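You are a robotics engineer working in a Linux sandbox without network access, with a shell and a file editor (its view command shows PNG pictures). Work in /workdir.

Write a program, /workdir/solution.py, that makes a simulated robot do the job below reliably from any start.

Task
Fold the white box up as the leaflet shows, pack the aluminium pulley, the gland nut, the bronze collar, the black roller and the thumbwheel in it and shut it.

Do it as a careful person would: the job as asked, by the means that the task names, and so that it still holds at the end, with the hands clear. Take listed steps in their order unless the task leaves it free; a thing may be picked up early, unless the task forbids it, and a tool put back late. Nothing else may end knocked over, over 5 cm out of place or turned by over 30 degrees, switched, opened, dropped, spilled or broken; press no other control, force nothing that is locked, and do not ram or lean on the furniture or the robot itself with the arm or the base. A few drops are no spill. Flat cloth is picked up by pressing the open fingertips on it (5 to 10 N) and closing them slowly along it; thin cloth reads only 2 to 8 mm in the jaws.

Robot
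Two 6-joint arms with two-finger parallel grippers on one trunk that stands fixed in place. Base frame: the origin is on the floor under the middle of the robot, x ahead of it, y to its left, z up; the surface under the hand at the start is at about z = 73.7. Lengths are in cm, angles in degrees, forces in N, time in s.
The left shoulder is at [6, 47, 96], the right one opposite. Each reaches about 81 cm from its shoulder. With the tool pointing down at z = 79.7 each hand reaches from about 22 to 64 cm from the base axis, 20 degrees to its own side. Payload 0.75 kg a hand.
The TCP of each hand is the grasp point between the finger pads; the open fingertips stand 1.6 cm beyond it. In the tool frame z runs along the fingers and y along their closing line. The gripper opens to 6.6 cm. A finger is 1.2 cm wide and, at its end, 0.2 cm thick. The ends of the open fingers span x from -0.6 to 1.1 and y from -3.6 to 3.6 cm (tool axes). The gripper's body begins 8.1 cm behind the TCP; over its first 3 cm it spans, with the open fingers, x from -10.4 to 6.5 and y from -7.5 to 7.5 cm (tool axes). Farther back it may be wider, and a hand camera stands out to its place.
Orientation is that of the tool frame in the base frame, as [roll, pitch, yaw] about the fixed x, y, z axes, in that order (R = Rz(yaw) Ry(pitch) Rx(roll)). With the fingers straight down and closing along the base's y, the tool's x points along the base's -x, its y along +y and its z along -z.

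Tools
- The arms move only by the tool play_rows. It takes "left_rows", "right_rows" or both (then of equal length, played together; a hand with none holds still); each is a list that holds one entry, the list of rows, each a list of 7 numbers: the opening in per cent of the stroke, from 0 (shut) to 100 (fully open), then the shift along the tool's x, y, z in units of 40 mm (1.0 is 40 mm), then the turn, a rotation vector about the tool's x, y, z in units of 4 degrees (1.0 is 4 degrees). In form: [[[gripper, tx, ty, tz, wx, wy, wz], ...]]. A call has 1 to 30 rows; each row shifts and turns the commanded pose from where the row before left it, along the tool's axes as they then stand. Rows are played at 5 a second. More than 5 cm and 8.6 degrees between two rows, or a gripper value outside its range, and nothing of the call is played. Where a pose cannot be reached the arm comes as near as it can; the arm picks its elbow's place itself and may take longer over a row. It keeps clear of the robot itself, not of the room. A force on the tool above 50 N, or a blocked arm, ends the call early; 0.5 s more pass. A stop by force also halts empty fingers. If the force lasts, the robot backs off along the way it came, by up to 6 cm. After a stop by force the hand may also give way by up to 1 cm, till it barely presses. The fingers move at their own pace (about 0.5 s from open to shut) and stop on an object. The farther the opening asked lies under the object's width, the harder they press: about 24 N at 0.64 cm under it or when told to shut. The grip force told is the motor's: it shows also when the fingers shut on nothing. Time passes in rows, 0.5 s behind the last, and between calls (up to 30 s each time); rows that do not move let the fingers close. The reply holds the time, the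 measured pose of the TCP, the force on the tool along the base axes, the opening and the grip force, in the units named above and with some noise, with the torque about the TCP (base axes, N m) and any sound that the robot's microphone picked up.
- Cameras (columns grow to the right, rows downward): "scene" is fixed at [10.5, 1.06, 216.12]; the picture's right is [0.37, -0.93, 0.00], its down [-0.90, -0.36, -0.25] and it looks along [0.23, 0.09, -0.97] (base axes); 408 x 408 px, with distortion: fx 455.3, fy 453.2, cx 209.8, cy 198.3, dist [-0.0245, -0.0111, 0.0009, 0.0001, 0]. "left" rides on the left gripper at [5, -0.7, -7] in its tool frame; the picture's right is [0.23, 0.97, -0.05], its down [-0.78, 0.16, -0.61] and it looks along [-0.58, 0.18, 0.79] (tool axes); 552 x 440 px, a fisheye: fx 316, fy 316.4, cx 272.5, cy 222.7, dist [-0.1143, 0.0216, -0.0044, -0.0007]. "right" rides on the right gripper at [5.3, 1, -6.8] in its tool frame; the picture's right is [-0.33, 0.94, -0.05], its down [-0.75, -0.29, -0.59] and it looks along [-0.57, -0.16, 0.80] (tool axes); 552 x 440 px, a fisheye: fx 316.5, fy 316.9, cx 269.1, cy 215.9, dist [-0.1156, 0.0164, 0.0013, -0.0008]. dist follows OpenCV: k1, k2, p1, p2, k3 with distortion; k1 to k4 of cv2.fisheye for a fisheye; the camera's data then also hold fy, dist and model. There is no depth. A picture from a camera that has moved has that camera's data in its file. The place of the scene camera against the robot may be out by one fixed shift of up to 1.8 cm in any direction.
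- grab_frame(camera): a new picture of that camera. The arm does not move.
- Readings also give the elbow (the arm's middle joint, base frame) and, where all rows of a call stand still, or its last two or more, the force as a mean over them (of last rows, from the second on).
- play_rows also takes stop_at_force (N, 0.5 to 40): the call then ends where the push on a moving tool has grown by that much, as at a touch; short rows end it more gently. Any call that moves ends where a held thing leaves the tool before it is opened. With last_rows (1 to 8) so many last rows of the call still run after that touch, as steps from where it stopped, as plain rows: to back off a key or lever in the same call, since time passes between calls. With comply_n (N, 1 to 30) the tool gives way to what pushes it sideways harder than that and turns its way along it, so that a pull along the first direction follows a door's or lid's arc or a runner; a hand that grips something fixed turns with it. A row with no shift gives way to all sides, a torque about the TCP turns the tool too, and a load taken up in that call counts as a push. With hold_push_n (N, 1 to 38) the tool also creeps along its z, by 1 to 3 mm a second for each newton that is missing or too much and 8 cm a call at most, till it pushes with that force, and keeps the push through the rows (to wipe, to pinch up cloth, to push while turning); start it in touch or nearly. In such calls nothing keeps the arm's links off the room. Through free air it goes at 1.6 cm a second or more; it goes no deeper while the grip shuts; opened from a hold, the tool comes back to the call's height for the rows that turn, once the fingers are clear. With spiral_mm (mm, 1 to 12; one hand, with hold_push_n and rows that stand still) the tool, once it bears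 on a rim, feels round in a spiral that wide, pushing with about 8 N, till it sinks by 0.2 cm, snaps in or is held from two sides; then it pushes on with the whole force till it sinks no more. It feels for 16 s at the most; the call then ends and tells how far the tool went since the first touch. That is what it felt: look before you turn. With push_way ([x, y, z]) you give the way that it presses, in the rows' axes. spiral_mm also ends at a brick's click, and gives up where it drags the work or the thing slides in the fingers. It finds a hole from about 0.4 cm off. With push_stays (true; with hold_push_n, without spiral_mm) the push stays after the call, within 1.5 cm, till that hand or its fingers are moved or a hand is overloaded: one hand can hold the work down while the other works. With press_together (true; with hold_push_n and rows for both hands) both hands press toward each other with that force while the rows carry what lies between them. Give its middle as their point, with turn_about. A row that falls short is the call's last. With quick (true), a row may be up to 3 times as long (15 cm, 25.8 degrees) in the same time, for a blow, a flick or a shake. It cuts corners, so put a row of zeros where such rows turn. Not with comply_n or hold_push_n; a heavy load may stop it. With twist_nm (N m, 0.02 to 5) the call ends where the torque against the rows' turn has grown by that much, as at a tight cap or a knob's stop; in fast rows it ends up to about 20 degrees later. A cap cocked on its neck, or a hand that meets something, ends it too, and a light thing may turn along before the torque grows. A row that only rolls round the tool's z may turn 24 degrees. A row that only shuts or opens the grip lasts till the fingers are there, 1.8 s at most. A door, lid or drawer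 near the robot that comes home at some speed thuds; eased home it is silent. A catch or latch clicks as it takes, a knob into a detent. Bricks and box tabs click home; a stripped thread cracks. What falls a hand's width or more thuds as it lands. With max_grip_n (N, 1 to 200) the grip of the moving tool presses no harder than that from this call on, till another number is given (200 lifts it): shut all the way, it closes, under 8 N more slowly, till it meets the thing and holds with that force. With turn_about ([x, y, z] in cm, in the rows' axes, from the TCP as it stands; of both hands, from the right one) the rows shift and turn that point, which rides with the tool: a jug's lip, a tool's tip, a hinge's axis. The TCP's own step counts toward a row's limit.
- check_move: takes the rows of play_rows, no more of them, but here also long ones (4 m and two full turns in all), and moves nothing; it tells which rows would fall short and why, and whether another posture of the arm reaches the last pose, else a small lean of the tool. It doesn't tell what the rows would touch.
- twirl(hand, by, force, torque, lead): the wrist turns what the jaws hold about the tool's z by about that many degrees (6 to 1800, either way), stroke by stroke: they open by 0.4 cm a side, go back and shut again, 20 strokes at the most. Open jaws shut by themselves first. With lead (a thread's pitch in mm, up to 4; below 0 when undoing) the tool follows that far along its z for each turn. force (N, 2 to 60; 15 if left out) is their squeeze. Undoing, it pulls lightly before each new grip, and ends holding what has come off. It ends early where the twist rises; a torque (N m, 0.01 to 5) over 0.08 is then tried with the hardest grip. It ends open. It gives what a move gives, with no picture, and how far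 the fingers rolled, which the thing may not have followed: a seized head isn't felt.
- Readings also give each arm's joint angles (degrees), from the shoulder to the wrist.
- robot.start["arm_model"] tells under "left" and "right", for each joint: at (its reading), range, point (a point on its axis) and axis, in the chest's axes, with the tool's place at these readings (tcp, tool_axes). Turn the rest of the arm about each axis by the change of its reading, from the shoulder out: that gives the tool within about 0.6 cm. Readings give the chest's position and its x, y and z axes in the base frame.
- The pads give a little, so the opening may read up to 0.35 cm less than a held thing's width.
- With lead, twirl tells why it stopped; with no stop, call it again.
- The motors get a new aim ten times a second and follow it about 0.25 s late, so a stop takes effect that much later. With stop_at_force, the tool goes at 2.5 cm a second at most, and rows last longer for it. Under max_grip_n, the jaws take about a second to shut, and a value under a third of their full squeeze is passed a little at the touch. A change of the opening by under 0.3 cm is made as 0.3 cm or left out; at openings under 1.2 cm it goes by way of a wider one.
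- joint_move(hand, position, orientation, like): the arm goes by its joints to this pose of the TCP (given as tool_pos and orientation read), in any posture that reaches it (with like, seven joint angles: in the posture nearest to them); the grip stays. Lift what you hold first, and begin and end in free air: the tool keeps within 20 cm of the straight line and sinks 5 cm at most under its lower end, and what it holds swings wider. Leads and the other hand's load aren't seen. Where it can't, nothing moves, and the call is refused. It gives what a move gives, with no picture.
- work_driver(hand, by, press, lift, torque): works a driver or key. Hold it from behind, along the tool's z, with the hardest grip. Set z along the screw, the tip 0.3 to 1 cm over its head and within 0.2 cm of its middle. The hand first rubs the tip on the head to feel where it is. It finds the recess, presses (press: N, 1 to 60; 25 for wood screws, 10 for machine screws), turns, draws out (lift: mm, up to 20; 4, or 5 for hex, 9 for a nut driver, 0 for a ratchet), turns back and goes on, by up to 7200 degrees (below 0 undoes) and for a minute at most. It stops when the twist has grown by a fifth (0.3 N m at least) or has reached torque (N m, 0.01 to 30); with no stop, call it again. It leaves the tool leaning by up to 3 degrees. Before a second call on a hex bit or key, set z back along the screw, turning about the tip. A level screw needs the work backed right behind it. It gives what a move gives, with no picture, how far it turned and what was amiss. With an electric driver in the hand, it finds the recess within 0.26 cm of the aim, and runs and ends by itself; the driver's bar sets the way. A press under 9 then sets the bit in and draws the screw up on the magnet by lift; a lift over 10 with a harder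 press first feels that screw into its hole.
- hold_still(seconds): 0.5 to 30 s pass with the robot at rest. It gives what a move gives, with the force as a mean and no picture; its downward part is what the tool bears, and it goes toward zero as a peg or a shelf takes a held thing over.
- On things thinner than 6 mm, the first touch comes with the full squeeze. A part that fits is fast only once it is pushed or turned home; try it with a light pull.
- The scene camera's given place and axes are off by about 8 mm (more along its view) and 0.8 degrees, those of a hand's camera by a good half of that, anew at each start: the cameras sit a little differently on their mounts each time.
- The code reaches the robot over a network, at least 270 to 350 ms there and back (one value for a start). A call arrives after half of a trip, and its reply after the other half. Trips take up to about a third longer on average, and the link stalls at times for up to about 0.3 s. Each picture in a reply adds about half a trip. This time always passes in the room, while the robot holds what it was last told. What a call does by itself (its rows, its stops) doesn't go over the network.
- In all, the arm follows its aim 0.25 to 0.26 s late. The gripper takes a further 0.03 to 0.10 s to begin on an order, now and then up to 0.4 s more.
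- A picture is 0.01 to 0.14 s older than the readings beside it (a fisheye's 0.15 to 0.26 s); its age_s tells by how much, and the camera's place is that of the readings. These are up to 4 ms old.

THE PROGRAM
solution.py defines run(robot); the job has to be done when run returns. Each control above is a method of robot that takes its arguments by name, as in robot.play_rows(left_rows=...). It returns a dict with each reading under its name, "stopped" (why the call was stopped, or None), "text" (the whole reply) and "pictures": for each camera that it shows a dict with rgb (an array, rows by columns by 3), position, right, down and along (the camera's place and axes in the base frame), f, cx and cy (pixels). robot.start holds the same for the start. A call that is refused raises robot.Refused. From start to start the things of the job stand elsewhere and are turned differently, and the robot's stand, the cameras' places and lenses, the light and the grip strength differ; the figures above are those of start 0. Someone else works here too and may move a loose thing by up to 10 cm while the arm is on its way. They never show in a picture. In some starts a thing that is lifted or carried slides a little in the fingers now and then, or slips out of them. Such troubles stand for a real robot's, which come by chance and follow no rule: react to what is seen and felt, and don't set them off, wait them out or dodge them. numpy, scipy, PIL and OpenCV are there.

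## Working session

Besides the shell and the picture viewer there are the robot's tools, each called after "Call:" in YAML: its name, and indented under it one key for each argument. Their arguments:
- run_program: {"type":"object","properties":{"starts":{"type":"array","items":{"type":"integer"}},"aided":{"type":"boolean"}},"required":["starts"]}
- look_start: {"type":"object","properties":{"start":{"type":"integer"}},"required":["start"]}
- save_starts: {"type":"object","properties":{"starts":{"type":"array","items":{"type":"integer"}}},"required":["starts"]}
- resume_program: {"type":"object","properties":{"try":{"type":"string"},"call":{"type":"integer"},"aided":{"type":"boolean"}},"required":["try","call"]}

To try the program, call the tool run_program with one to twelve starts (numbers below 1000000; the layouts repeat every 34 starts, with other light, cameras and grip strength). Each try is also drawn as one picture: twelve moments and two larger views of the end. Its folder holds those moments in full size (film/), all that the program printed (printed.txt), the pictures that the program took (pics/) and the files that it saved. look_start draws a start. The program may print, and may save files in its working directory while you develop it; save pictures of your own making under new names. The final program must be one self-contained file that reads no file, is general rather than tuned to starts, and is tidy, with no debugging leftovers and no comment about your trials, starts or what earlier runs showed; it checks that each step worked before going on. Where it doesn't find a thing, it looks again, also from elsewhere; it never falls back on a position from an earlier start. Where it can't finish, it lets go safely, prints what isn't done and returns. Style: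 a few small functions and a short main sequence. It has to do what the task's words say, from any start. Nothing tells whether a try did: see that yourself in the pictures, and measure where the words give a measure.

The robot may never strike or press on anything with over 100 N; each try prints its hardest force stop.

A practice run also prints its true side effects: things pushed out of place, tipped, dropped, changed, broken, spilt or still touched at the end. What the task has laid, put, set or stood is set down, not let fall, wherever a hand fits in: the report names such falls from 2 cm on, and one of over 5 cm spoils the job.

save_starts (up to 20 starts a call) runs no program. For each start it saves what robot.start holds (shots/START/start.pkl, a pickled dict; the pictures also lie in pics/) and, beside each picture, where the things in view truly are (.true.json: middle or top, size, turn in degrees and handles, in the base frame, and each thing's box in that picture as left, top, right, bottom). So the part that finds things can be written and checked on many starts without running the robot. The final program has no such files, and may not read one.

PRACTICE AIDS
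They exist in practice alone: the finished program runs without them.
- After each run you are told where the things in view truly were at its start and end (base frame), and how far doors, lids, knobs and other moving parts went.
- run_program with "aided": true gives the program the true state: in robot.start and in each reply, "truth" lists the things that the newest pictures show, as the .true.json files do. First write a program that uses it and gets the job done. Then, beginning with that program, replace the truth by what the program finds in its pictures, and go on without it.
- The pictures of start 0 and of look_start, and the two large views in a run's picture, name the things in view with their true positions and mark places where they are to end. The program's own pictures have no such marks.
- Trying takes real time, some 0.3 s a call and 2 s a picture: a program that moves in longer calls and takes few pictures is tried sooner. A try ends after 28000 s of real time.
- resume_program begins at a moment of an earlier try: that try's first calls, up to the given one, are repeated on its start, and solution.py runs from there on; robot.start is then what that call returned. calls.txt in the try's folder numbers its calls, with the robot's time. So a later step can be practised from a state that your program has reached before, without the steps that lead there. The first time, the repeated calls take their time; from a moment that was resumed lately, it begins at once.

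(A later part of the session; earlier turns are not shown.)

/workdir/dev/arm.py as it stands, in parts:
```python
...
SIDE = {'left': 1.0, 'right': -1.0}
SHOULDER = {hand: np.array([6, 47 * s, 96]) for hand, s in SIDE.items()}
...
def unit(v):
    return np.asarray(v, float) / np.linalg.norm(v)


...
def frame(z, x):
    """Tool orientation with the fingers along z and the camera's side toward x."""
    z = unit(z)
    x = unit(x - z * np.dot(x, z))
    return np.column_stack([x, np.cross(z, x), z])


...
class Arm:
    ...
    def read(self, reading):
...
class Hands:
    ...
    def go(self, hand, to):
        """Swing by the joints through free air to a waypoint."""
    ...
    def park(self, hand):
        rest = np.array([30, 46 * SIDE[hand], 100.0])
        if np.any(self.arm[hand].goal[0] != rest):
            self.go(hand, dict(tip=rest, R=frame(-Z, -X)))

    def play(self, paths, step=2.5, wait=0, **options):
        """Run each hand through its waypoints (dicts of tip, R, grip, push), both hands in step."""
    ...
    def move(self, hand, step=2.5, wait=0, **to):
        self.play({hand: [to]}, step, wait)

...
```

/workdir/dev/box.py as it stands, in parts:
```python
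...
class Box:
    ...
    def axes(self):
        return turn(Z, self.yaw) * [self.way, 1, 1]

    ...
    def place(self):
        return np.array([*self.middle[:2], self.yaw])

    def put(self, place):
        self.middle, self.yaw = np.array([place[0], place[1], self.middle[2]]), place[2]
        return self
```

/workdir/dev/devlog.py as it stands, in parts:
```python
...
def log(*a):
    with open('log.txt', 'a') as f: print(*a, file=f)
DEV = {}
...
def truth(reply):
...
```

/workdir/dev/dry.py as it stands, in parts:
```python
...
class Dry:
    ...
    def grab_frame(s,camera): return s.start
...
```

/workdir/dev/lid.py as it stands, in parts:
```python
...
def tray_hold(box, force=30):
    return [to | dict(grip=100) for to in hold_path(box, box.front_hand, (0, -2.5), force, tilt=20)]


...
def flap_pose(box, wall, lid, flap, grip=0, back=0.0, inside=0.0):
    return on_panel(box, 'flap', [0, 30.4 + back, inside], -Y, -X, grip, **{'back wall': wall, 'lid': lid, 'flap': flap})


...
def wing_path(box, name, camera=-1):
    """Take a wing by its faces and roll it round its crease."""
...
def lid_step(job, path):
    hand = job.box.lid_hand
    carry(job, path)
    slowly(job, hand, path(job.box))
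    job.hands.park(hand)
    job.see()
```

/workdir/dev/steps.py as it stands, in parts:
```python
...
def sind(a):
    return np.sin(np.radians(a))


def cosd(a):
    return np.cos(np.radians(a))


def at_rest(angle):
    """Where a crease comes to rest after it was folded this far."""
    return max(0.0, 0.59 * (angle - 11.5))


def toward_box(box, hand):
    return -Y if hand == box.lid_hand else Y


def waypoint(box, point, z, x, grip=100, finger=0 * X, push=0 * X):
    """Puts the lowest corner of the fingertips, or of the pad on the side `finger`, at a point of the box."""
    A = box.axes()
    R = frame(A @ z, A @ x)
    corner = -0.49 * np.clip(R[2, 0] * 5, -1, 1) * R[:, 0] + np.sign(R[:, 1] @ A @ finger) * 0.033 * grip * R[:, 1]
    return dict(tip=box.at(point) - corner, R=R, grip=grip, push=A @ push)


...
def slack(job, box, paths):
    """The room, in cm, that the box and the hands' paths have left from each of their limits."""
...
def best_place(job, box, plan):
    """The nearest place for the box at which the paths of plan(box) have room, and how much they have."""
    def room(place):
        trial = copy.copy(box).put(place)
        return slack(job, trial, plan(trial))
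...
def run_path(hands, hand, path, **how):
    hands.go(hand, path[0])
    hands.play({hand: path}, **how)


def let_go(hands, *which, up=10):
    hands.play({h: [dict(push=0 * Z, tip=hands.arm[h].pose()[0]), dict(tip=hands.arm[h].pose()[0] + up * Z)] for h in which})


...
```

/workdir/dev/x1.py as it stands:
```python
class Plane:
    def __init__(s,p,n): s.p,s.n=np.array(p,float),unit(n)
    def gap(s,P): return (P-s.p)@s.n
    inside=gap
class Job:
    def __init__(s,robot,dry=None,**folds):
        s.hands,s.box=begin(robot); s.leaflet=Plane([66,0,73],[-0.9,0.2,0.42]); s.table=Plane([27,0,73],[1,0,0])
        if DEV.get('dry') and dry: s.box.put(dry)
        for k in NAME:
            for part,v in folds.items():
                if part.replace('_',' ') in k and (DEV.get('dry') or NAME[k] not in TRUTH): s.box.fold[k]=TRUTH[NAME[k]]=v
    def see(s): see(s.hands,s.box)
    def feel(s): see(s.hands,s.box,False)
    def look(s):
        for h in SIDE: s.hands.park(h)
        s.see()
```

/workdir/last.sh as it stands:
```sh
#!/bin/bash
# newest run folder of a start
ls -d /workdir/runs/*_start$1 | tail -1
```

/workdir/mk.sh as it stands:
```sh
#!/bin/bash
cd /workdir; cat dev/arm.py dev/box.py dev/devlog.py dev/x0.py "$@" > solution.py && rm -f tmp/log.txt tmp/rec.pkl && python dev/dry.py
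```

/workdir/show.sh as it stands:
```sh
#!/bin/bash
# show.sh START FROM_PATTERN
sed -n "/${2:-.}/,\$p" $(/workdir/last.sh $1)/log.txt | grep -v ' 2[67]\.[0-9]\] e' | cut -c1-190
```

```bash
cd /workdir && tail -3 runs/031_start10/calls.txt; cat >> dev/lid.py <<'E'


def flap_path(box):
    """Take the flap by its faces and roll it round its crease, dipping the lid to give the wrist room."""
    wall, lid, rest = box.fold['back wall'], box.fold['lid'], at_rest(125)

    def at(angle, grip, back=0.0):
        return flap_pose(box, np.interp(angle, [rest, 130], [wall, 10]), np.interp(angle, [rest, 130], [lid, 8]), angle, grip, back)
    roll = [at(a, 0) for a in (0, 0, 0, *np.linspace(0, 130, 12), 130, 130, 130, *np.linspace(130, rest, 7))]
    return [at(0, 100, 7), at(0, 100)] + roll + [at(rest, 45)] * 3 + [at(rest, 45, 7)]
E
cat > dev/e19.py <<'E'
def main(robot):
    job=Job(robot,(40.8,0.2,0.12),side=88,_ear=80,front_wall=90,wall_top=90,inner_wall=90,back_wall=30,lid=17); box=job.box
    run_path(job.hands,'right',tray_hold(box)); job.see()
    for name in ('far wing','near wing'):
        log('==',name)
        lid_step(job,lambda b:wing_path(b,name,-1))
    log('== flap')
    lid_step(job,flap_path)
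    let_go(job.hands,'right'); job.look()
E
./mk.sh dev/steps.py dev/lid.py dev/x1.py dev/e19.py; grep -E 'place|==' tmp/log.txt
```

```text
220 478.3 s play_rows
221 480.5 s joint_move
222 480.8 s grab_frame
ok 34
== far wing
   place [40.2 0.3 10.8] room 2.2
== near wing
   place [50.2 -4.8 4.1] room 1.8
== flap
   place [45.1 0.4 7.9] room 0.1
```

Call:
resume_program:
  try: "031_start10"
  call: 221
  aided: true

```text
start 10: the program ran to its end; ended at 592 s after 53 calls; force stops 0; side effects: none; picture: runs/032_start10/film.png
truly, at the start (base frame, cm): white box middle [43.3, 2.2, 73.2], turned 0.0 degrees; aluminium pulley middle [31.8, 33.6, 74.0], turned -11.0 degrees; white box inside top [43.3, 2.4, 73.4], turned 0.0 degrees; gland nut middle [35.7, -20.8, 74.0], turned 179.0 degrees; bronze collar middle [32.6, 43.3, 74.1], turned -45.0 degrees; black roller middle [51.7, -25.6, 74.0], turned 5.0 degrees; thumbwheel middle [51.8, -33.1, 73.9], turned -58.0 degrees; white box left front ear middle [30.5, -8.5, 73.2], turned to -0.0 degrees (shut 90.0, open 0.0); white box wall top middle [43.2, -11.4, 73.2], turned to -0.0 degrees (shut 90.0, open 0.0); white box inner wall middle [43.2, -14.2, 73.2], turned to -0.0 degrees (shut 90.0, open 0.0); white box front wall middle [43.2, -8.5, 73.2], turned to -0.0 degrees (shut 90.0, open 0.0); white box left side middle [30.6, 2.3, 73.2], turned to 0.0 degrees (shut 90.0, open 0.0); white box left back ear middle [30.7, 13.0, 73.2], turned to 0.0 degrees (shut 90.0, open 0.0); white box left lid wing middle [31.8, 23.5, 73.2], turned to 0.0 degrees (shut 90.0, open 0.0); white box back wall middle [43.4, 12.9, 73.2], turned to -0.0 degrees (shut 90.0, open 0.0); white box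 lid middle [43.4, 23.1, 73.2], turned to 0.0 degrees (shut 90.0, open 0.0)
truly, at the end (base frame, cm): white box middle [46.0, 1.7, 73.2], turned 0.0 degrees; aluminium pulley middle [31.1, 34.5, 74.0], turned -16.0 degrees; white box inside top [46.0, 1.9, 73.4], turned 0.0 degrees; gland nut middle [35.6, -26.8, 74.0], turned -163.0 degrees; bronze collar middle [32.6, 43.3, 74.1], turned -45.0 degrees; black roller middle [52.1, -26.6, 74.0], turned 1.0 degrees; thumbwheel middle [51.8, -33.1, 73.9], turned -58.0 degrees; white box lid flap middle [45.8, 26.1, 86.4], turned to 65.6 degrees (shut 90.0, open 0.0); white box left lid wing middle [35.6, 19.7, 81.2], turned to 72.3 degrees (shut 90.0, open 0.0); white box lid middle [45.9, 20.7, 79.6], turned to 21.4 degrees (shut 90.0, open 0.0); white box right lid wing middle [56.2, 19.9, 81.2], turned to 72.1 degrees (shut 90.0, open 0.0)
truly, parts that move: white box left front ear turns from 90 (shut) to 0 (open) degrees: -0 at the start, -0 to 89.6 on the way, 89.6 at the end; white box wall top turns from 90 (shut) to 0 (open) degrees: -0 at the start, -0 to 80.5 on the way, 80.5 at the end; white box inner wall turns from 90 (shut) to 0 (open) degrees: -0 at the start, -0 to 98.7 on the way, 98.6 at the end; white box front wall turns from 90 (shut) to 0 (open) degrees: -0 at the start, -0 to 89.5 on the way, 89.5 at the end; white box left side turns from 90 (shut) to 0 (open) degrees: 0 at the start, 0 to 90.6 on the way, 89.4 at the end; white box left back ear turns from 90 (shut) to 0 (open) degrees: 0 at the start, 0 to 88.6 on the way, 80.2 at the end; white box left lid wing turns from 90 (shut) to 0 (open) degrees: 0 at the start, 0 to 132.6 on the way, 72.3 at the end; white box back wall turns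 from 90 (shut) to 0 (open) degrees: -0 at the start, -0 to 75.9 on the way, 17.5 at the end
```

```bash
cd /workdir && ./show.sh 10 '== far' | tail -70
```

```text
== far wing
   place [40.2 0.3 10.7] room 2.2
494 r[0.3 -2.2 0.3] e[0.33 -0.06 0.02] F[-0 -1 22] w6.6 box=(40.5,0.5,73.2,8.6,0) B=29 
  seen Fl=-1 Lid=17 box=(40.5, 0.5, 73.2, 8.6, 0) Ls=90 Rs=89 Lfe=90 Rfe=80 Lbe=84 Rbe=84 F=90 T=80 I=99 B=29
497 l[16.7 24.6 15.5] e[0.18 0.28 0.64] F[-21 2 2] w6.6  
499 l[12.5 20.4 10.7] e[0.04 -0.02 -0.01] F[19 -2 0] w0.2  
501  
503 l[11.7 19.0 12.1] e[0.06 -0.01 -0.00] F[18 -7 -3] w0.2 Rw=42 
506 l[9.7 18.3 12.7] e[-0.03 -0.07 0.01] F[12 -6 -3] w0.2 Lid=18 Rw=87 
509 l[7.5 18.9 12.0] e[-0.17 -0.08 -0.10] F[8 -5 -3] w0.2 Lid=19 Rw=132 box=(40.6,0.5,73.2,8.3,0) 
510 Fl=-2 
512 l[9.0 18.3 12.6] e[-0.12 -0.16 0.01] F[-9 4 -1] w0.2 Lid=18 Rw=102 box=(40.5,0.5,73.2,8.4,0) 
515 l[10.7 18.5 12.6] e[0.03 -0.05 0.07] F[-12 5 -1] w3.0 Rw=72 
517 l[12.0 19.6 19.3] e[-0.04 -0.11 0.06] F[0 -0 -5] w3.0 box=(40.5,0.5,73.2,8.3,0) B=28 
  seen Fl=-2 Lid=18 Rw=72 box=(40.5, 0.5, 73.2, 8.3, 0) Ls=90 Rs=89 Lfe=90 Rfe=80 Lbe=84 Rbe=84 F=90 T=80 I=99 B=28
== near wing
   place [50.1 -5.6 3.7] room 1.8
526 r[-0.3 -1.5 0.3] e[-0.32 0.49 0.02] F[-6 -1 24] w6.6 box=(49.5,-4.5,73.2,3.1,0) Lbe=83 Rbe=83 B=26 
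  seen Fl=-2 Lid=18 Rw=72 box=(49.5, -4.5, 73.2, 3.1, 0) Ls=90 Rs=89 Lfe=90 Rfe=80 Lbe=83 Rbe=83 F=90 T=80 I=99 B=26
531 l[-16.1 24.7 14.8] e[0.37 -0.09 0.49] F[2 1 3] w3.0  
534 l[-12.4 20.7 10.3] e[0.08 -0.11 0.01] F[-2 2 4] w0.2 box=(49.6,-4.5,73.2,3.1,0) Ls=89 
536 Lw=1 
538 l[-11.8 19.2 11.7] e[-0.08 -0.19 0.04] F[-6 4 1] w0.2 Lw=43 Lbe=84 Rbe=84 
541 l[-9.9 18.6 12.3] e[-0.18 -0.24 0.03] F[-8 7 -0] w0.2 Lw=88 
544 l[-8.0 19.2 11.7] e[-0.24 -0.23 0.05] F[-14 7 1] w0.2 Fl=-6 Lid=19 Lw=132 
545 Fl=-7 Lw=133 
547 l[-9.1 18.8 12.1] e[-0.01 -0.03 -0.09] F[10 -8 -3] w0.2 Fl=-1 Lid=18 Lw=102 
550 l[-10.6 18.9 12.1] e[0.08 -0.06 0.00] F[9 -7 -4] w3.0 Lid=17 Lw=72 
552 l[-11.9 20.4 18.8] e[0.09 0.03 -0.01] F[0 0 -7] w3.0 Rbe=83 
  seen Fl=-1 Lid=17 Lw=72 Rw=72 box=(49.6, -4.5, 73.2, 3.1, 0) Ls=89 Rs=89 Lfe=90 Rfe=80 Lbe=84 Rbe=83 F=90 T=80 I=99 B=27
== flap
   place [45.4 1.3 3.5] room 0.1
560 r[0.5 -2.4 0.3] e[0.57 -0.35 0.02] F[4 3 24] w6.5 box=(46.0,1.7,73.2,0.3,0) Lbe=83 B=26 
  seen Fl=-1 Lid=17 Lw=72 Rw=72 box=(46.0, 1.7, 73.2, 0.3, 0) Ls=89 Rs=89 Lfe=90 Rfe=80 Lbe=83 Rbe=83 F=90 T=80 I=99 B=26
562 l[-0.3 30.0 19.1] e[-0.33 -0.24 0.30] F[-9 -1 0] w3.0  
565 l[0.1 25.2 14.1] e[0.08 0.03 0.03] F[1 1 4] w0.2 Fl=0 Lid=18 
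566  
568 l[0.1 24.0 14.8] e[0.10 -0.19 0.24] F[-8 4 -0] w0.2 Fl=29 Lid=24 Lbe=82 
570 l[0.1 23.3 14.3] e[0.13 -0.20 0.21] F[-9 7 1] w0.2 Fl=65 
573 l[0.1 25.1 10.0] e[0.12 -0.24 0.19] F[-10 9 3] w0.2 Fl=102 Lid=19 
574 l[0.1 25.9 6.8] e[0.11 -0.29 0.21] F[-9 10 5] w0.2 Fl=125 Lid=16 box=(46.0,1.7,73.2,0.1,0) 
576 box=(46.0,1.7,73.2,0.3,0) 
577 l[0.0 24.8 11.0] e[0.04 -0.27 0.15] F[11 -10 -3] w0.2 Fl=96 Lid=19 box=(46.0,1.7,73.2,0.2,0) 
579 l[0.0 23.1 14.5] e[0.05 -0.17 0.03] F[12 -9 -2] w0.2 Fl=66 Lid=22 
581  
583 l[0.1 20.9 21.1] e[0.10 0.07 0.06] F[-12 9 -3] w3.0 Lbe=80 Rbe=80 
  seen Fl=66 Lid=22 Lw=72 Rw=72 box=(46.0, 1.7, 73.2, 0.2, 0) Ls=89 Rs=89 Lfe=90 Rfe=80 Lbe=80 Rbe=80 F=90 T=80 I=99 B=18
589 r[0.1 -2.7 10.3] e[0.08 0.05 -0.02] F[-1 -1 -7] w6.6 box=(46.0,1.7,73.2,0.3,0) 
  seen Fl=66 Lid=21 Lw=72 Rw=72 box=(46.0, 1.7, 73.2, 0.0, 0) Ls=89 Rs=89 Lfe=90 Rfe=80 Lbe=80 Rbe=80 F=90 T=80 I=99 B=18
```

```bash
cd /workdir && tail -3 runs/032_start10/calls.txt; cat > dev/pack.py <<'E'


SEATS = {'gland nut': (-4.4, 4.1), 'bronze collar': (4.4, 4.1), 'black roller': (4.4, -3.7), 'thumbwheel': (-4.4, -3.7),
         'aluminium pulley': (0, 0.2)}


def pack(job, name):
    hands, box = job.hands, job.box
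    at = np.array([*DEV[name]['centre'][:2], box.middle[2]])
    hand = 'left' if at[1] > box.middle[1] else 'right'
    R = frame(-Z, (SHOULDER[hand] - at))
    run_path(hands, hand, [dict(tip=at + z * Z, R=R, grip=g) for z, g in ((8, 100), (0.3, 100), (0.3, 0), (0.3, 0), (0.3, 0), (0.3, 0), (24, 0))])
    log(name, hands.arm[hand].width)
    R = frame(-Z, box.axes() @ -toward_box(box, hand))
    seat = box.at([*SEATS[name], 0])
    run_path(hands, hand, [dict(tip=seat + z * Z, R=R) for z in (24, 2, 0.6)], wait=2)
    hands.move(hand, grip=(hands.arm[hand].width + 1.0) / 0.066, wait=4)
    let_go(hands, hand, up=24)
    hands.park(hand)


def wrench_pose(box, lid):
    """The lower finger on the back wall, the upper one on the lid, which is folded by an angle."""
    low = np.array([0, 8.3, 3.8])
    way, out = -Y * sind(lid) + Z * cosd(lid), Y * cosd(lid) + Z * sind(lid)
    start = np.array([0, 8.15, 5.11]) + 0.15 * out - low
    across = unit(start + way * (np.sqrt(6.6 ** 2 - (start @ out) ** 2) - start @ way))
    return waypoint(box, low + 3.3 * across, np.cross(X, across), -X)


def front_pose(box, y, z):
    return waypoint(box, [0, y, z], Y * sind(50) - Z * cosd(50), -Y)


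def sweep_path(box):
    path = [waypoint(box, [0, y, z], -Y * cosd(a) - Z * sind(a), -X, g) for y, z, a, g in
            ((33, 18, 25, 0), (33, 7.5, 12, 0), (20, 8, 12, 0), (14, 8.5, 16, 0), (11, 8, 20, 40), (9.5, 7, 22, 100))]
    return path + [wrench_pose(box, a) for a in np.linspace(28, 60, 6)]


def shut_lid(job):
    hands, box = job.hands, job.box
    def plan(box):
        return {box.lid_hand: sweep_path(box) + [wrench_pose(box, 90)], box.front_hand: [front_pose(box, -8.9, 3.5), front_pose(box, -6.3, 7.5)]}
    log(slack(job, box, plan(box))[17:])
    log(best_place(job, box, plan))
    run_path(hands, box.front_hand, [front_pose(box, -12, 12), front_pose(box, -11, 3.5), front_pose(box, -8.9, 3.5)])
    hands.go(box.lid_hand, sweep_path(box)[0])
    for to in sweep_path(box):
        hands.play({box.lid_hand: [to]}, step=1.2)
        job.peek()
    hands.play({box.front_hand: [front_pose(box, -12, 4), front_pose(box, -12, 8.5)]})
    for a, y, z in ((66, -11, 8.5), (66, -8, 8.5), (66, -6.4, 8.5), (72, -6.7, 7), (78, -6.9, 5.7), (78, -11, 6), (85, -11, 6), (90, -11, 6), (94, -11, 6)):
        hands.play({box.lid_hand: [wrench_pose(box, a)], box.front_hand: [front_pose(box, y, z)]}, step=0.8)
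        job.peek()
    let_go(hands, *SIDE)
    job.look()
E
cat >> dev/x1.py <<'E'
    def peek(s): log('  peek',*[w for w in truth(s.hands.robot.grab_frame(camera='scene')).replace(', ',',').split() if w.split('=')[0] in('B','Lid','Fl','Lw','Rw','box','Ls','Rs','Lbe','Rbe')])
E
cat > dev/e20.py <<'E'
def main(robot):
    job=Job(robot,(46,1.7,0.0),side=88,_ear=80,front_wall=90,wall_top=90,inner_wall=90,back_wall=18,lid=21,wing=72,flap=66); box=job.box
    DEV['quiet']=1
    for n in SEATS: pack(job,n)
    job.look()
E
cat > dev/e21.py <<'E'
def main(robot):
    job=Job(robot,(46,1.7,0.0),side=88,_ear=80,front_wall=90,wall_top=90,inner_wall=90,back_wall=18,lid=21,wing=72,flap=66); box=job.box
    shut_lid(job)
E
./mk.sh dev/steps.py dev/lid.py dev/pack.py dev/x1.py dev/e21.py; grep -E '^\[|^\(' tmp/log.txt; ./mk.sh dev/steps.py dev/lid.py dev/pack.py dev/x1.py dev/e20.py
```

```text
272 588.8 s play_rows
273 591.2 s joint_move
274 591.5 s grab_frame
ok 24
[ 5.47 32.32  4.41 11.43 18.83  8.7  27.76 16.25 21.   11.33 34.19  5.29 16.58 23.45  8.83 13.86 12.4  20.6   7.08]
(array([46. ,  1.7,  0. ]), np.float64(4.413012263605174))Traceback (most recent call last):
  File "/workdir/dev/dry.py", line 26, in <module>
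    G['TRUTH'].update({k:10 for k in G['SHORT'].values()},box=(43.3,2.2,73.2,0,0)); G['DEV']['dry']=1; os.chdir('/workdir/tmp'); d=Dry(); G['run'](d); print('ok',d.t)
                                                                                                                                          ~~~~~~~~^^^
  File "/workdir/solution.py", line 339, in run
    if DEV.get('dry'): return main(robot)
                              ~~~~^^^^^^^
  File "/workdir/solution.py", line 806, in main
    for n in SEATS: pack(job,n)
                    ~~~~^^^^^^^
  File "/workdir/solution.py", line 737, in pack
    at = np.array([*DEV[name]['centre'][:2], box.middle[2]])
                    ~~~^^^^^^
KeyError: 'gland nut'
```

```bash
cd /workdir && sed -i "s|^G\['TRUTH'\].update|import json; G['DEV'].update({t['name']:t for t in json.load(open('/workdir/shots/10/pics/000_scene.true.json'))['things']})\nG['TRUTH'].update|" dev/dry.py && cat > dev/e20.py <<'E'
def main(robot):
    job=Job(robot,(46,1.7,0.0),side=88,_ear=80,front_wall=90,wall_top=90,inner_wall=90,back_wall=18,lid=21,wing=72,flap=66); box=job.box
    DEV['quiet']=1
    for n in SEATS: pack(job,n)
    job.look()
    DEV['quiet']=0
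    log('== shut')
    shut_lid(job)
E
./mk.sh dev/steps.py dev/lid.py dev/pack.py dev/x1.py dev/e20.py
```

```text
Traceback (most recent call last):
  File "/workdir/dev/dry.py", line 27, in <module>
    G['TRUTH'].update({k:10 for k in G['SHORT'].values()},box=(43.3,2.2,73.2,0,0)); G['DEV']['dry']=1; os.chdir('/workdir/tmp'); d=Dry(); G['run'](d); print('ok',d.t)
                                                                                                                                          ~~~~~~~~^^^
  File "/workdir/solution.py", line 339, in run
    if DEV.get('dry'): return main(robot)
                              ~~~~^^^^^^^
  File "/workdir/solution.py", line 806, in main
    for n in SEATS: pack(job,n)
                    ~~~~^^^^^^^
  File "/workdir/solution.py", line 744, in pack
    run_path(hands, hand, [dict(tip=seat + z * Z, R=R) for z in (24, 2, 0.6)], wait=2)
    ~~~~~~~~^^^^^^^^^^^^^^^^^^^^^^^^^^^^^^^^^^^^^^^^^^^^^^^^^^^^^^^^^^^^^^^^^^^^^^^^^^
  File "/workdir/solution.py", line 431, in run_path
    hands.go(hand, path[0])
    ~~~~~~~~^^^^^^^^^^^^^^^
  File "/workdir/solution.py", line 165, in go
    aim = arm.joints_for(to['tip'], to['R'])
  File "/workdir/solution.py", line 113, in joints_for
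    raise Stuck(f'the {self.hand} hand cannot reach {np.round(tip, 1)}')
<run_path>.Stuck: the right hand cannot reach [41.6  5.8 97.2]
```

Call:
resume_program:
  try: "032_start10"
  call: 273
  aided: true

```text
start 10: the program ran to its end; ended at 601 s after 5 calls; force stops 0; side effects: sample gland is still touched; picture: runs/033_start10/film.png
truly, at the start (base frame, cm): white box middle [43.3, 2.2, 73.2], turned 0.0 degrees; aluminium pulley middle [31.8, 33.6, 74.0], turned -11.0 degrees; white box inside top [43.3, 2.4, 73.4], turned 0.0 degrees; gland nut middle [35.7, -20.8, 74.0], turned 179.0 degrees; bronze collar middle [32.6, 43.3, 74.1], turned -45.0 degrees; black roller middle [51.7, -25.6, 74.0], turned 5.0 degrees; thumbwheel middle [51.8, -33.1, 73.9], turned -58.0 degrees; white box left front ear middle [30.5, -8.5, 73.2], turned to -0.0 degrees (shut 90.0, open 0.0); white box wall top middle [43.2, -11.4, 73.2], turned to -0.0 degrees (shut 90.0, open 0.0); white box inner wall middle [43.2, -14.2, 73.2], turned to -0.0 degrees (shut 90.0, open 0.0); white box front wall middle [43.2, -8.5, 73.2], turned to -0.0 degrees (shut 90.0, open 0.0); white box left side middle [30.6, 2.3, 73.2], turned to 0.0 degrees (shut 90.0, open 0.0); white box left back ear middle [30.7, 13.0, 73.2], turned to 0.0 degrees (shut 90.0, open 0.0); white box left lid wing middle [31.8, 23.5, 73.2], turned to 0.0 degrees (shut 90.0, open 0.0); white box back wall middle [43.4, 12.9, 73.2], turned to -0.0 degrees (shut 90.0, open 0.0); white box lid middle [43.4, 23.1, 73.2], turned to 0.0 degrees (shut 90.0, open 0.0)
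truly, at the end (base frame, cm): white box middle [46.0, 1.7, 73.2], turned 1.0 degrees; aluminium pulley middle [31.1, 34.5, 74.0], turned -16.0 degrees; white box inside top [46.0, 1.9, 73.4], turned 1.0 degrees; gland nut middle [35.7, -26.5, 97.7], turned -178.0 degrees; bronze collar middle [32.6, 43.3, 74.1], turned -45.0 degrees; black roller middle [52.1, -26.6, 74.0], turned 1.0 degrees; thumbwheel middle [51.8, -33.1, 73.9], turned -58.0 degrees; white box lid flap middle [45.6, 26.2, 86.3], turned to 65.6 degrees (shut 90.0, open 0.0); white box wall top middle [46.1, -6.1, 78.4], turned to 80.5 degrees (shut 90.0, open 0.0); white box front wall middle [46.1, -6.4, 75.8], turned to 89.5 degrees (shut 90.0, open 0.0); white box inner wall middle [46.1, -5.7, 75.9], turned to 98.6 degrees (shut 90.0, open 0.0); white box left lid wing middle [35.4, 19.7, 81.2], turned to 72.3 degrees (shut 90.0, open 0.0); white box right front ear middle [53.3, -6.0, 75.8], turned to 89.6 degrees (shut 90.0, open 0.0); white box left side middle [35.8, 1.6, 75.8], turned to 89.4 degrees (shut 90.0, open 0.0); white box lid middle [45.7, 20.8, 79.5], turned to 21.4 degrees (shut 90.0, open 0.0); white box right side middle [56.1, 1.9, 75.8], turned to 89.4 degrees (shut 90.0, open 0.0)
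truly, parts that move: white box left front ear turns from 90 (shut) to 0 (open) degrees: -0 at the start, -0 to -0 on the way, -0 at the end; white box wall top turns from 90 (shut) to 0 (open) degrees: -0 at the start, -0 to 80.5 on the way, 80.5 at the end; white box inner wall turns from 90 (shut) to 0 (open) degrees: -0 at the start, -0 to 98.7 on the way, 98.6 at the end; white box front wall turns from 90 (shut) to 0 (open) degrees: -0 at the start, -0 to 89.5 on the way, 89.5 at the end; white box left side turns from 90 (shut) to 0 (open) degrees: 0 at the start, 0 to 89.5 on the way, 89.4 at the end; white box left back ear turns from 90 (shut) to 0 (open) degrees: 0 at the start, 0 to 84.1 on the way, 80.1 at the end; white box left lid wing turns from 90 (shut) to 0 (open) degrees: 0 at the start, 0 to 132.6 on the way, 72.3 at the end; white box back wall turns from 90 (shut) to 0 (open) degrees: -0 at the start, -0 to 29.7 on the way, 17.2 at the end
```

```bash
cd /workdir && ./show.sh 10 'gland' | tail -70
```

```text
gland nut 3.34
     ~~~~^^^^^^^
  File "solution.py", line 806, in main
    for n in SEATS: pack(job,n)
                    ~~~~^^^^^^^
  File "solution.py", line 744, in pack
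    run_path(hands, hand, [dict(tip=seat + z * Z, R=R) for z in (24, 2, 0.6)], wait=2)
    ~~~~~~~~^^^^^^^^^^^^^^^^^^^^^^^^^^^^^^^^^^^^^^^^^^^^^^^^^^^^^^^^^^^^^^^^^^^^^^^^^^
  File "solution.py", line 431, in run_path
    hands.go(hand, path[0])
    ~~~~~~~~^^^^^^^^^^^^^^^
  File "solution.py", line 165, in go
    aim = arm.joints_for(to['tip'], to['R'])
  File "solution.py", line 113, in joints_for
    raise Stuck(f'the {self.hand} hand cannot reach {np.round(tip, 1)}')
<run_path>.Stuck: the right hand cannot reach [41.5  5.6 97.2]
```

```bash
cd /workdir && python - <<'E'
s=open('dev/pack.py').read()
a=s.index('SEATS'); b=s.index('def wrench_pose')
s=s[:a]+'''SEATS = {'gland nut': (-4.4, 4.1), 'bronze collar': (4.4, 4.1), 'black roller': (4.4, -3.7), 'thumbwheel': (-4.4, -3.7),
         'aluminium pulley': (0, 0.2)}


def pack(job, name):
    hands, box = job.hands, job.box
    at = np.array([*DEV[name]['centre'][:2], box.middle[2]])
    hand = 'left' if at[1] > box.middle[1] else 'right'
    way = unit((at - SHOULDER[hand]) * [1, 1, 0])
    R = frame(way * sind(18) - Z * cosd(18), -way)
    run_path(hands, hand, [dict(tip=at + 0.25 * way + z * Z, R=R, grip=g) for z, g in ((8, 100), (0.35, 100), (0.35, 0), (0.35, 0), (0.35, 0), (0.35, 0), (22, 0))])
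    log(name, hands.arm[hand].width)
    way = box.axes() @ toward_box(box, hand)
    R = frame(way * sind(18) - Z * cosd(18), -way)
    seat = box.at([*SEATS[name], 0]) + 0.25 * way
    run_path(hands, hand, [dict(tip=seat + z * Z - b * way, R=R) for z, b in ((22, 6), (9, 0), (2, 0), (0.65, 0))], wait=2)
    hands.move(hand, grip=(hands.arm[hand].width + 1.0) / 0.066, wait=4)
    hands.play({hand: [dict(tip=seat + z * Z - b * way, R=R) for z, b in ((9, 0), (22, 6))]})
    hands.park(hand)


'''+s[b:]
open('dev/pack.py','w').write(s)
E
cat > dev/e20.py <<'E'
def main(robot):
    job=Job(robot,(46,1.7,0.0),side=88,_ear=80,front_wall=90,wall_top=90,inner_wall=90,back_wall=18,lid=21,wing=72,flap=66); box=job.box
    DEV['quiet']=1
    run_path(job.hands,'right',tray_hold(box,8))
    job.hands.play({'right':[tray_hold(box.put(p),8)[-1] for p in np.linspace(box.place(),[42,0,0],5)]},step=1); let_go(job.hands,'right'); job.look()
    for n in SEATS: pack(job,n)
    job.look()
    DEV['quiet']=0
    log('== shut')
    shut_lid(job)
E
./mk.sh dev/steps.py dev/lid.py dev/pack.py dev/x1.py dev/e20.py
```

```text
Traceback (most recent call last):
  File "/workdir/dev/dry.py", line 27, in <module>
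    G['TRUTH'].update({k:10 for k in G['SHORT'].values()},box=(43.3,2.2,73.2,0,0)); G['DEV']['dry']=1; os.chdir('/workdir/tmp'); d=Dry(); G['run'](d); print('ok',d.t)
                                                                                                                                          ~~~~~~~~^^^
  File "/workdir/solution.py", line 339, in run
    if DEV.get('dry'): return main(robot)
                              ~~~~^^^^^^^
  File "/workdir/solution.py", line 810, in main
    for n in SEATS: pack(job,n)
                    ~~~~^^^^^^^
  File "/workdir/solution.py", line 741, in pack
    run_path(hands, hand, [dict(tip=at + 0.25 * way + z * Z, R=R, grip=g) for z, g in ((8, 100), (0.35, 100), (0.35, 0), (0.35, 0), (0.35, 0), (0.35, 0), (22, 0))])
    ~~~~~~~~^^^^^^^^^^^^^^^^^^^^^^^^^^^^^^^^^^^^^^^^^^^^^^^^^^^^^^^^^^^^^^^^^^^^^^^^^^^^^^^^^^^^^^^^^^^^^^^^^^^^^^^^^^^^^^^^^^^^^^^^^^^^^^^^^^^^^^^^^^^^^^^^^^^^^^^^
  File "/workdir/solution.py", line 432, in run_path
    hands.play({hand: path}, **how)
    ~~~~~~~~~~^^^^^^^^^^^^^^^^^^^^^
  File "/workdir/solution.py", line 200, in play
    rows[h] += self.arm[h].rows_to(p + t * shift, R @ rotmat(t * spin), grip, push + t * more)
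               ~~~~~~~~~~~~~~~~~~~^^^^^^^^^^^^^^^^^^^^^^^^^^^^^^^^^^^^^^^^^^^^^^^^^^^^^^^^^^^^
  File "/workdir/solution.py", line 131, in rows_to
    q = self.joints_for(tip, R)
  File "/workdir/solution.py", line 113, in joints_for
    raise Stuck(f'the {self.hand} hand cannot reach {np.round(tip, 1)}')
<run_path>.Stuck: the left hand cannot reach [32.8 43.3 77.4]
```

```bash
cd /workdir && python - <<'E'
s=open('dev/pack.py').read()
a=s.index("    way = unit((at"); b=s.index("    log(name")
s=s[:a]+'''    def pick(azimuth):
        way = X * cosd(azimuth) + Y * sind(azimuth)
        R = frame(way * sind(18) - Z * cosd(18), -way)
        return [dict(tip=at + 0.25 * way + z * Z, R=R, grip=g) for z, g in ((8, 100), (0.35, 100), (0.35, 0), (0.35, 0), (0.35, 0), (0.35, 0), (22, 0))]
    run_path(hands, hand, max(map(pick, range(-90, 91, 15)), key=lambda p: slack(job, box, {hand: p})[17:].min()))
'''+s[b:]
open('dev/pack.py','w').write(s)
E
./mk.sh dev/steps.py dev/lid.py dev/pack.py dev/x1.py dev/e20.py
```

```text
ok 47
```

Call:
resume_program:
  try: "032_start10"
  call: 273
  aided: true

```text
start 10: the program ran to its end; ended at 767 s after 96 calls; force stops 0; side effects: none; picture: runs/034_start10/film.png
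truly, at the start (base frame, cm): white box middle [43.3, 2.2, 73.2], turned 0.0 degrees; aluminium pulley middle [31.8, 33.6, 74.0], turned -11.0 degrees; white box inside top [43.3, 2.4, 73.4], turned 0.0 degrees; gland nut middle [35.7, -20.8, 74.0], turned 179.0 degrees; bronze collar middle [32.6, 43.3, 74.1], turned -45.0 degrees; black roller middle [51.7, -25.6, 74.0], turned 5.0 degrees; thumbwheel middle [51.8, -33.1, 73.9], turned -58.0 degrees; white box left front ear middle [30.5, -8.5, 73.2], turned to -0.0 degrees (shut 90.0, open 0.0); white box wall top middle [43.2, -11.4, 73.2], turned to -0.0 degrees (shut 90.0, open 0.0); white box inner wall middle [43.2, -14.2, 73.2], turned to -0.0 degrees (shut 90.0, open 0.0); white box front wall middle [43.2, -8.5, 73.2], turned to -0.0 degrees (shut 90.0, open 0.0); white box left side middle [30.6, 2.3, 73.2], turned to 0.0 degrees (shut 90.0, open 0.0); white box left back ear middle [30.7, 13.0, 73.2], turned to 0.0 degrees (shut 90.0, open 0.0); white box left lid wing middle [31.8, 23.5, 73.2], turned to 0.0 degrees (shut 90.0, open 0.0); white box back wall middle [43.4, 12.9, 73.2], turned to -0.0 degrees (shut 90.0, open 0.0); white box lid middle [43.4, 23.1, 73.2], turned to 0.0 degrees (shut 90.0, open 0.0)
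truly, at the end (base frame, cm): white box middle [42.4, -8.4, 73.2], turned -1.0 degrees; aluminium pulley middle [42.4, -8.1, 74.3], turned 163.0 degrees; white box inside top [42.4, -8.2, 73.4], turned -1.0 degrees; gland nut middle [38.1, -3.6, 74.3], turned 0.0 degrees; bronze collar middle [46.9, -4.3, 74.4], turned 134.0 degrees; black roller middle [46.7, -12.0, 74.3], turned 104.0 degrees; thumbwheel middle [38.0, -11.6, 74.2], turned 46.0 degrees; white box wall top middle [42.2, -16.3, 78.4], turned to 80.5 degrees (shut 90.0, open 0.0); white box front wall middle [42.2, -16.6, 75.8], turned to 89.5 degrees (shut 90.0, open 0.0); white box lid flap middle [42.7, 7.8, 92.5], turned to 65.6 degrees (shut 90.0, open 0.0); white box inner wall middle [42.2, -15.9, 75.9], turned to 98.6 degrees (shut 90.0, open 0.0); white box left lid wing middle [32.3, 5.0, 84.9], turned to 70.6 degrees (shut 90.0, open 0.0)
truly, parts that move: white box left front ear turns from 90 (shut) to 0 (open) degrees: -0 at the start, -0 to -0 on the way, -0 at the end; white box wall top turns from 90 (shut) to 0 (open) degrees: -0 at the start, -0 to 80.5 on the way, 80.5 at the end; white box inner wall turns from 90 (shut) to 0 (open) degrees: -0 at the start, -0 to 98.6 on the way, 98.6 at the end; white box front wall turns from 90 (shut) to 0 (open) degrees: -0 at the start, -0 to 90.5 on the way, 89.5 at the end; white box left side turns from 90 (shut) to 0 (open) degrees: 0 at the start, 0 to 89.4 on the way, 89.4 at the end; white box left back ear turns from 90 (shut) to 0 (open) degrees: 0 at the start, 0 to 90.1 on the way, 86.1 at the end; white box left lid wing turns from 90 (shut) to 0 (open) degrees: 0 at the start, 0 to 72.3 on the way, 70.6 at the end; white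 box back wall turns from 90 (shut) to 0 (open) degrees: -0 at the start, -0 to 90.5 on the way, 65.1 at the end
```

```bash
cd /workdir && ./show.sh 10 'gland' | tail -70
```

```text
gland nut 3.34
bronze collar 2.65
black roller 3.98
thumbwheel 3.51
aluminium pulley 4.78
  seen Fl=66 Lw=72 Lid=21 Rw=72 box=(42.6, 0.1, 73.2, -1.0, 0) Ls=89 Rs=89 Lfe=80 Rfe=80 Lbe=80 Rbe=80 F=90 T=80 I=99 B=16
== shut
[ 6.78 31.41  5.03 12.72 17.79  7.92 26.7  18.74 17.72 15.37 33.94  6.56 18.18 21.39  8.07 11.56 15.34 16.9   7.08]
(array([42.6 ,  0.1 , -0.02]), np.float64(5.0270773938635305))
715 r[-0.1 -11.9 12.8] e[-0.07 -0.24 0.39] F[-8 -5 4] w4.5 box=(42.6,0.1,73.2,-1.1,0) Ls=89 Rs=89 Lfe=80 Rfe=80 Lbe=80 Rbe=80 F=90 T=80 I=99 B=16 
717 r[-0.1 -8.6 3.9] e[-0.06 0.02 0.02] F[-8 -5 5] w6.6 box=(42.6,0.3,73.2,-1.1,0) 
719 l[-0.2 32.8 18.3] e[-0.19 -0.23 0.26] F[-9 -2 3] w5.8  
720 l[0.2 33.0 18.1] e[0.16 -0.03 0.05] F[-7 -3 2] w0.0  
  peek Fl=66 Lw=72 Lid=21 Rw=72 box=(42.6,0.3,73.2,-1.1,0) Ls=89 Rs=89 Lbe=80 Rbe=80 B=16
724 l[0.0 33.0 7.6] e[0.03 0.03 0.06] F[-6 -1 5] w0.0 Lid=20 
  peek Fl=66 Lw=72 Lid=20 Rw=72 box=(42.6,0.3,73.2,-1.1,0) Ls=89 Rs=89 Lbe=80 Rbe=80 B=16
727 l[0.1 20.1 8.2] e[0.13 0.11 0.15] F[-4 1 -3] w0.0 Lid=24 B=20 
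  peek Fl=66 Lw=72 Lid=24 Rw=72 box=(42.6,0.3,73.2,-1.1,0) Ls=89 Rs=89 Lbe=80 Rbe=80 B=20
730 l[0.3 14.2 8.5] e[0.27 0.24 0.02] F[-2 2 -6] w0.0 Lid=31 box=(42.6,0.3,73.2,-1.3,0) Rbe=86 B=40 
  peek Fl=66 Lw=72 Lid=31 Rw=72 box=(42.6,0.3,73.2,-1.3,0) Ls=89 Rs=89 Lbe=80 Rbe=86 B=40
731 l[0.3 11.2 8.1] e[0.26 0.24 0.07] F[-1 3 -6] w2.6 Lid=35 Lbe=87 Rbe=87 B=59 
  peek Fl=66 Lw=72 Lid=35 Rw=72 box=(42.6,0.3,73.2,-1.3,0) Ls=89 Rs=89 Lbe=87 Rbe=87 B=59
733 l[0.2 9.7 7.1] e[0.25 0.24 0.10] F[-7 7 5] w6.6 Lid=40 Lbe=88 Rbe=88 B=68 
  peek Fl=66 Lw=72 Lid=40 Rw=72 box=(42.6,0.3,73.2,-1.3,0) Ls=89 Rs=89 Lbe=88 Rbe=88 B=68
735 l[0.5 7.6 6.9] e[0.49 0.58 0.04] F[-8 8 5] w6.6 Lid=36 Lbe=89 Rbe=89 B=84 
  peek Fl=66 Lw=72 Lid=35 Rw=72 box=(42.6,0.3,73.2,-1.2,0) Ls=89 Rs=89 Lbe=89 Rbe=89 B=84
736 l[0.5 7.2 6.8] e[0.47 0.39 0.07] F[-1 4 -7] w6.6 Lid=37 box=(42.6,0.3,73.2,-1.2,0) B=87 
  peek Fl=66 Lw=72 Lid=37 Rw=72 box=(42.6,0.3,73.2,-1.2,0) Ls=89 Rs=89 Lbe=89 Rbe=89 B=87
738 l[0.4 6.8 6.8] e[0.43 0.25 0.21] F[-1 2 -5] w6.6 Lid=38 Lbe=90 Rbe=90 B=90 
  peek Fl=66 Lw=72 Lid=38 Rw=72 box=(42.6,0.3,73.2,-1.2,0) Ls=89 Rs=89 Lbe=90 Rbe=90 B=90
739 l[0.6 6.7 6.8] e[0.60 0.40 0.42] F[-1 4 -3] w6.6 r[0.1 -8.6 3.9] e[0.13 -0.05 0.03] F[-7 -6 4] w6.6 Lid=40 box=(42.7,0.2,73.2,-1.6,0) 
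  peek Fl=66 Lw=72 Lid=40 Rw=72 box=(42.8,0.2,73.2,-1.6,0) Ls=89 Rs=89 Lbe=90 Rbe=90 B=90
741 l[1.1 6.6 7.0] e[1.08 0.61 0.80] F[-1 6 -0] w6.6 r[0.4 -8.9 3.9] e[0.35 -0.29 0.01] F[-8 -7 4] w6.6 box=(43.2,-0.1,73.2,-1.8,0) 
  peek Fl=66 Lw=72 Lid=40 Rw=72 box=(43.2,-0.1,73.2,-1.8,0) Ls=89 Rs=89 Lbe=90 Rbe=90 B=90
742 l[1.6 6.6 7.2] e[1.60 0.77 1.25] F[-2 8 3] w6.6 r[0.6 -9.1 3.8] e[0.61 -0.53 -0.05] F[-6 -8 4] w6.6 Lw=71 Rw=71 box=(43.7,-0.4,73.2,-2.2,0) 
  peek Fl=66 Lw=71 Lid=41 Rw=71 box=(43.7,-0.4,73.2,-2.2,0) Ls=89 Rs=89 Lbe=90 Rbe=90 B=90
744 l[0.6 5.6 7.2] e[0.57 -0.25 1.27] F[-3 4 1] w6.6 r[0.2 -11.7 8.9] e[0.24 -0.03 0.04] F[8 5 -7] w6.6 Rw=70 box=(42.8,-1.7,73.2,-0.6,0) B=89 
746 l[0.3 5.6 6.2] e[0.28 -0.05 0.45] F[-8 8 5] w6.6 r[-0.0 -10.6 9.0] e[-0.01 0.04 0.09] F[-7 -5 3] w6.6 box=(42.6,-2.9,73.2,-0.7,0) B=90 
  peek Fl=66 Lw=71 Lid=40 Rw=70 box=(42.6,-2.9,73.2,-0.7,0) Ls=89 Rs=89 Lbe=90 Rbe=90 B=90
748 r[-0.0 -7.7 9.0] e[-0.02 0.02 0.09] F[-8 -7 3] w6.6  
  peek Fl=66 Lw=71 Lid=40 Rw=70 box=(42.6,-2.9,73.2,-0.7,0) Ls=89 Rs=89 Lbe=90 Rbe=90 B=90
749 r[0.0 -6.0 9.0] e[0.01 0.04 0.09] F[-9 -7 4] w6.6  
  peek Fl=66 Lw=71 Lid=40 Rw=70 box=(42.6,-2.9,73.2,-0.7,0) Ls=89 Rs=89 Lbe=90 Rbe=90 B=90
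751 l[0.4 5.4 5.8] e[0.35 -0.02 0.39] F[-8 7 4] w6.6 r[0.0 -6.4 7.5] e[0.04 0.03 0.17] F[1 2 4] w6.6 Lid=39 box=(42.6,-3.8,73.2,-0.8,0) 
  peek Fl=66 Lw=71 Lid=39 Rw=70 box=(42.6,-3.8,73.2,-0.8,0) Ls=89 Rs=89 Lbe=90 Rbe=90 B=90
753 l[0.3 5.5 5.2] e[0.27 0.18 0.05] F[-9 9 2] w6.6 r[0.0 -6.6 6.1] e[0.05 -0.01 0.05] F[-0 2 4] w6.6 Lid=28 box=(42.4,-8.0,73.2,-1.4,0) Lbe=88 Rbe=88 B=65 
  peek Fl=66 Lw=71 Lid=27 Rw=70 box=(42.4,-8.4,73.2,-1.2,0) Ls=89 Rs=89 Lbe=88 Rbe=88 B=62
755 r[-0.0 -10.7 6.4] e[-0.03 0.00 0.04] F[8 6 -6] w6.6 Lid=27 box=(42.4,-8.4,73.2,-1.2,0) B=62 
  peek Fl=66 Lw=71 Lid=27 Rw=70 box=(42.4,-8.4,73.2,-1.2,0) Ls=89 Rs=89 Lbe=88 Rbe=88 B=62
757 l[0.2 5.1 5.0] e[0.21 -0.01 0.16] F[-9 10 3] w6.6 Lid=30 box=(42.4,-8.4,73.2,-1.1,0) B=66 
  peek Fl=66 Lw=71 Lid=30 Rw=70 box=(42.4,-8.4,73.2,-1.1,0) Ls=89 Rs=89 Lbe=88 Rbe=88 B=66
758 l[0.3 5.1 4.7] e[0.28 0.01 0.15] F[-9 10 3] w6.6 Lid=31 B=69 
  peek Fl=66 Lw=71 Lid=31 Rw=70 box=(42.4,-8.4,73.2,-1.1,0) Ls=89 Rs=89 Lbe=88 Rbe=88 B=69
760 l[0.2 5.2 4.5] e[0.24 0.12 0.20] F[-9 10 2] w6.6 Lid=32 B=71 
  peek Fl=66 Lw=71 Lid=32 Rw=70 box=(42.4,-8.4,73.2,-1.1,0) Ls=89 Rs=89 Lbe=88 Rbe=88 B=71
762 l[0.4 5.1 14.9] e[0.12 -0.02 0.39] F[-2 1 -5] w6.6 r[0.0 -10.7 16.5] e[0.07 0.03 0.08] F[-1 0 -7] w6.6 Lid=30 box=(42.4,-8.4,73.2,-1.3,0) B=65 
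  seen Fl=66 Lw=71 Lid=23 Rw=70 box=(42.4, -8.4, 73.2, -1.2, 0) Ls=89 Rs=89 Lfe=80 Rfe=80 Lbe=86 Rbe=86 F=90 T=80 I=99 B=65
```

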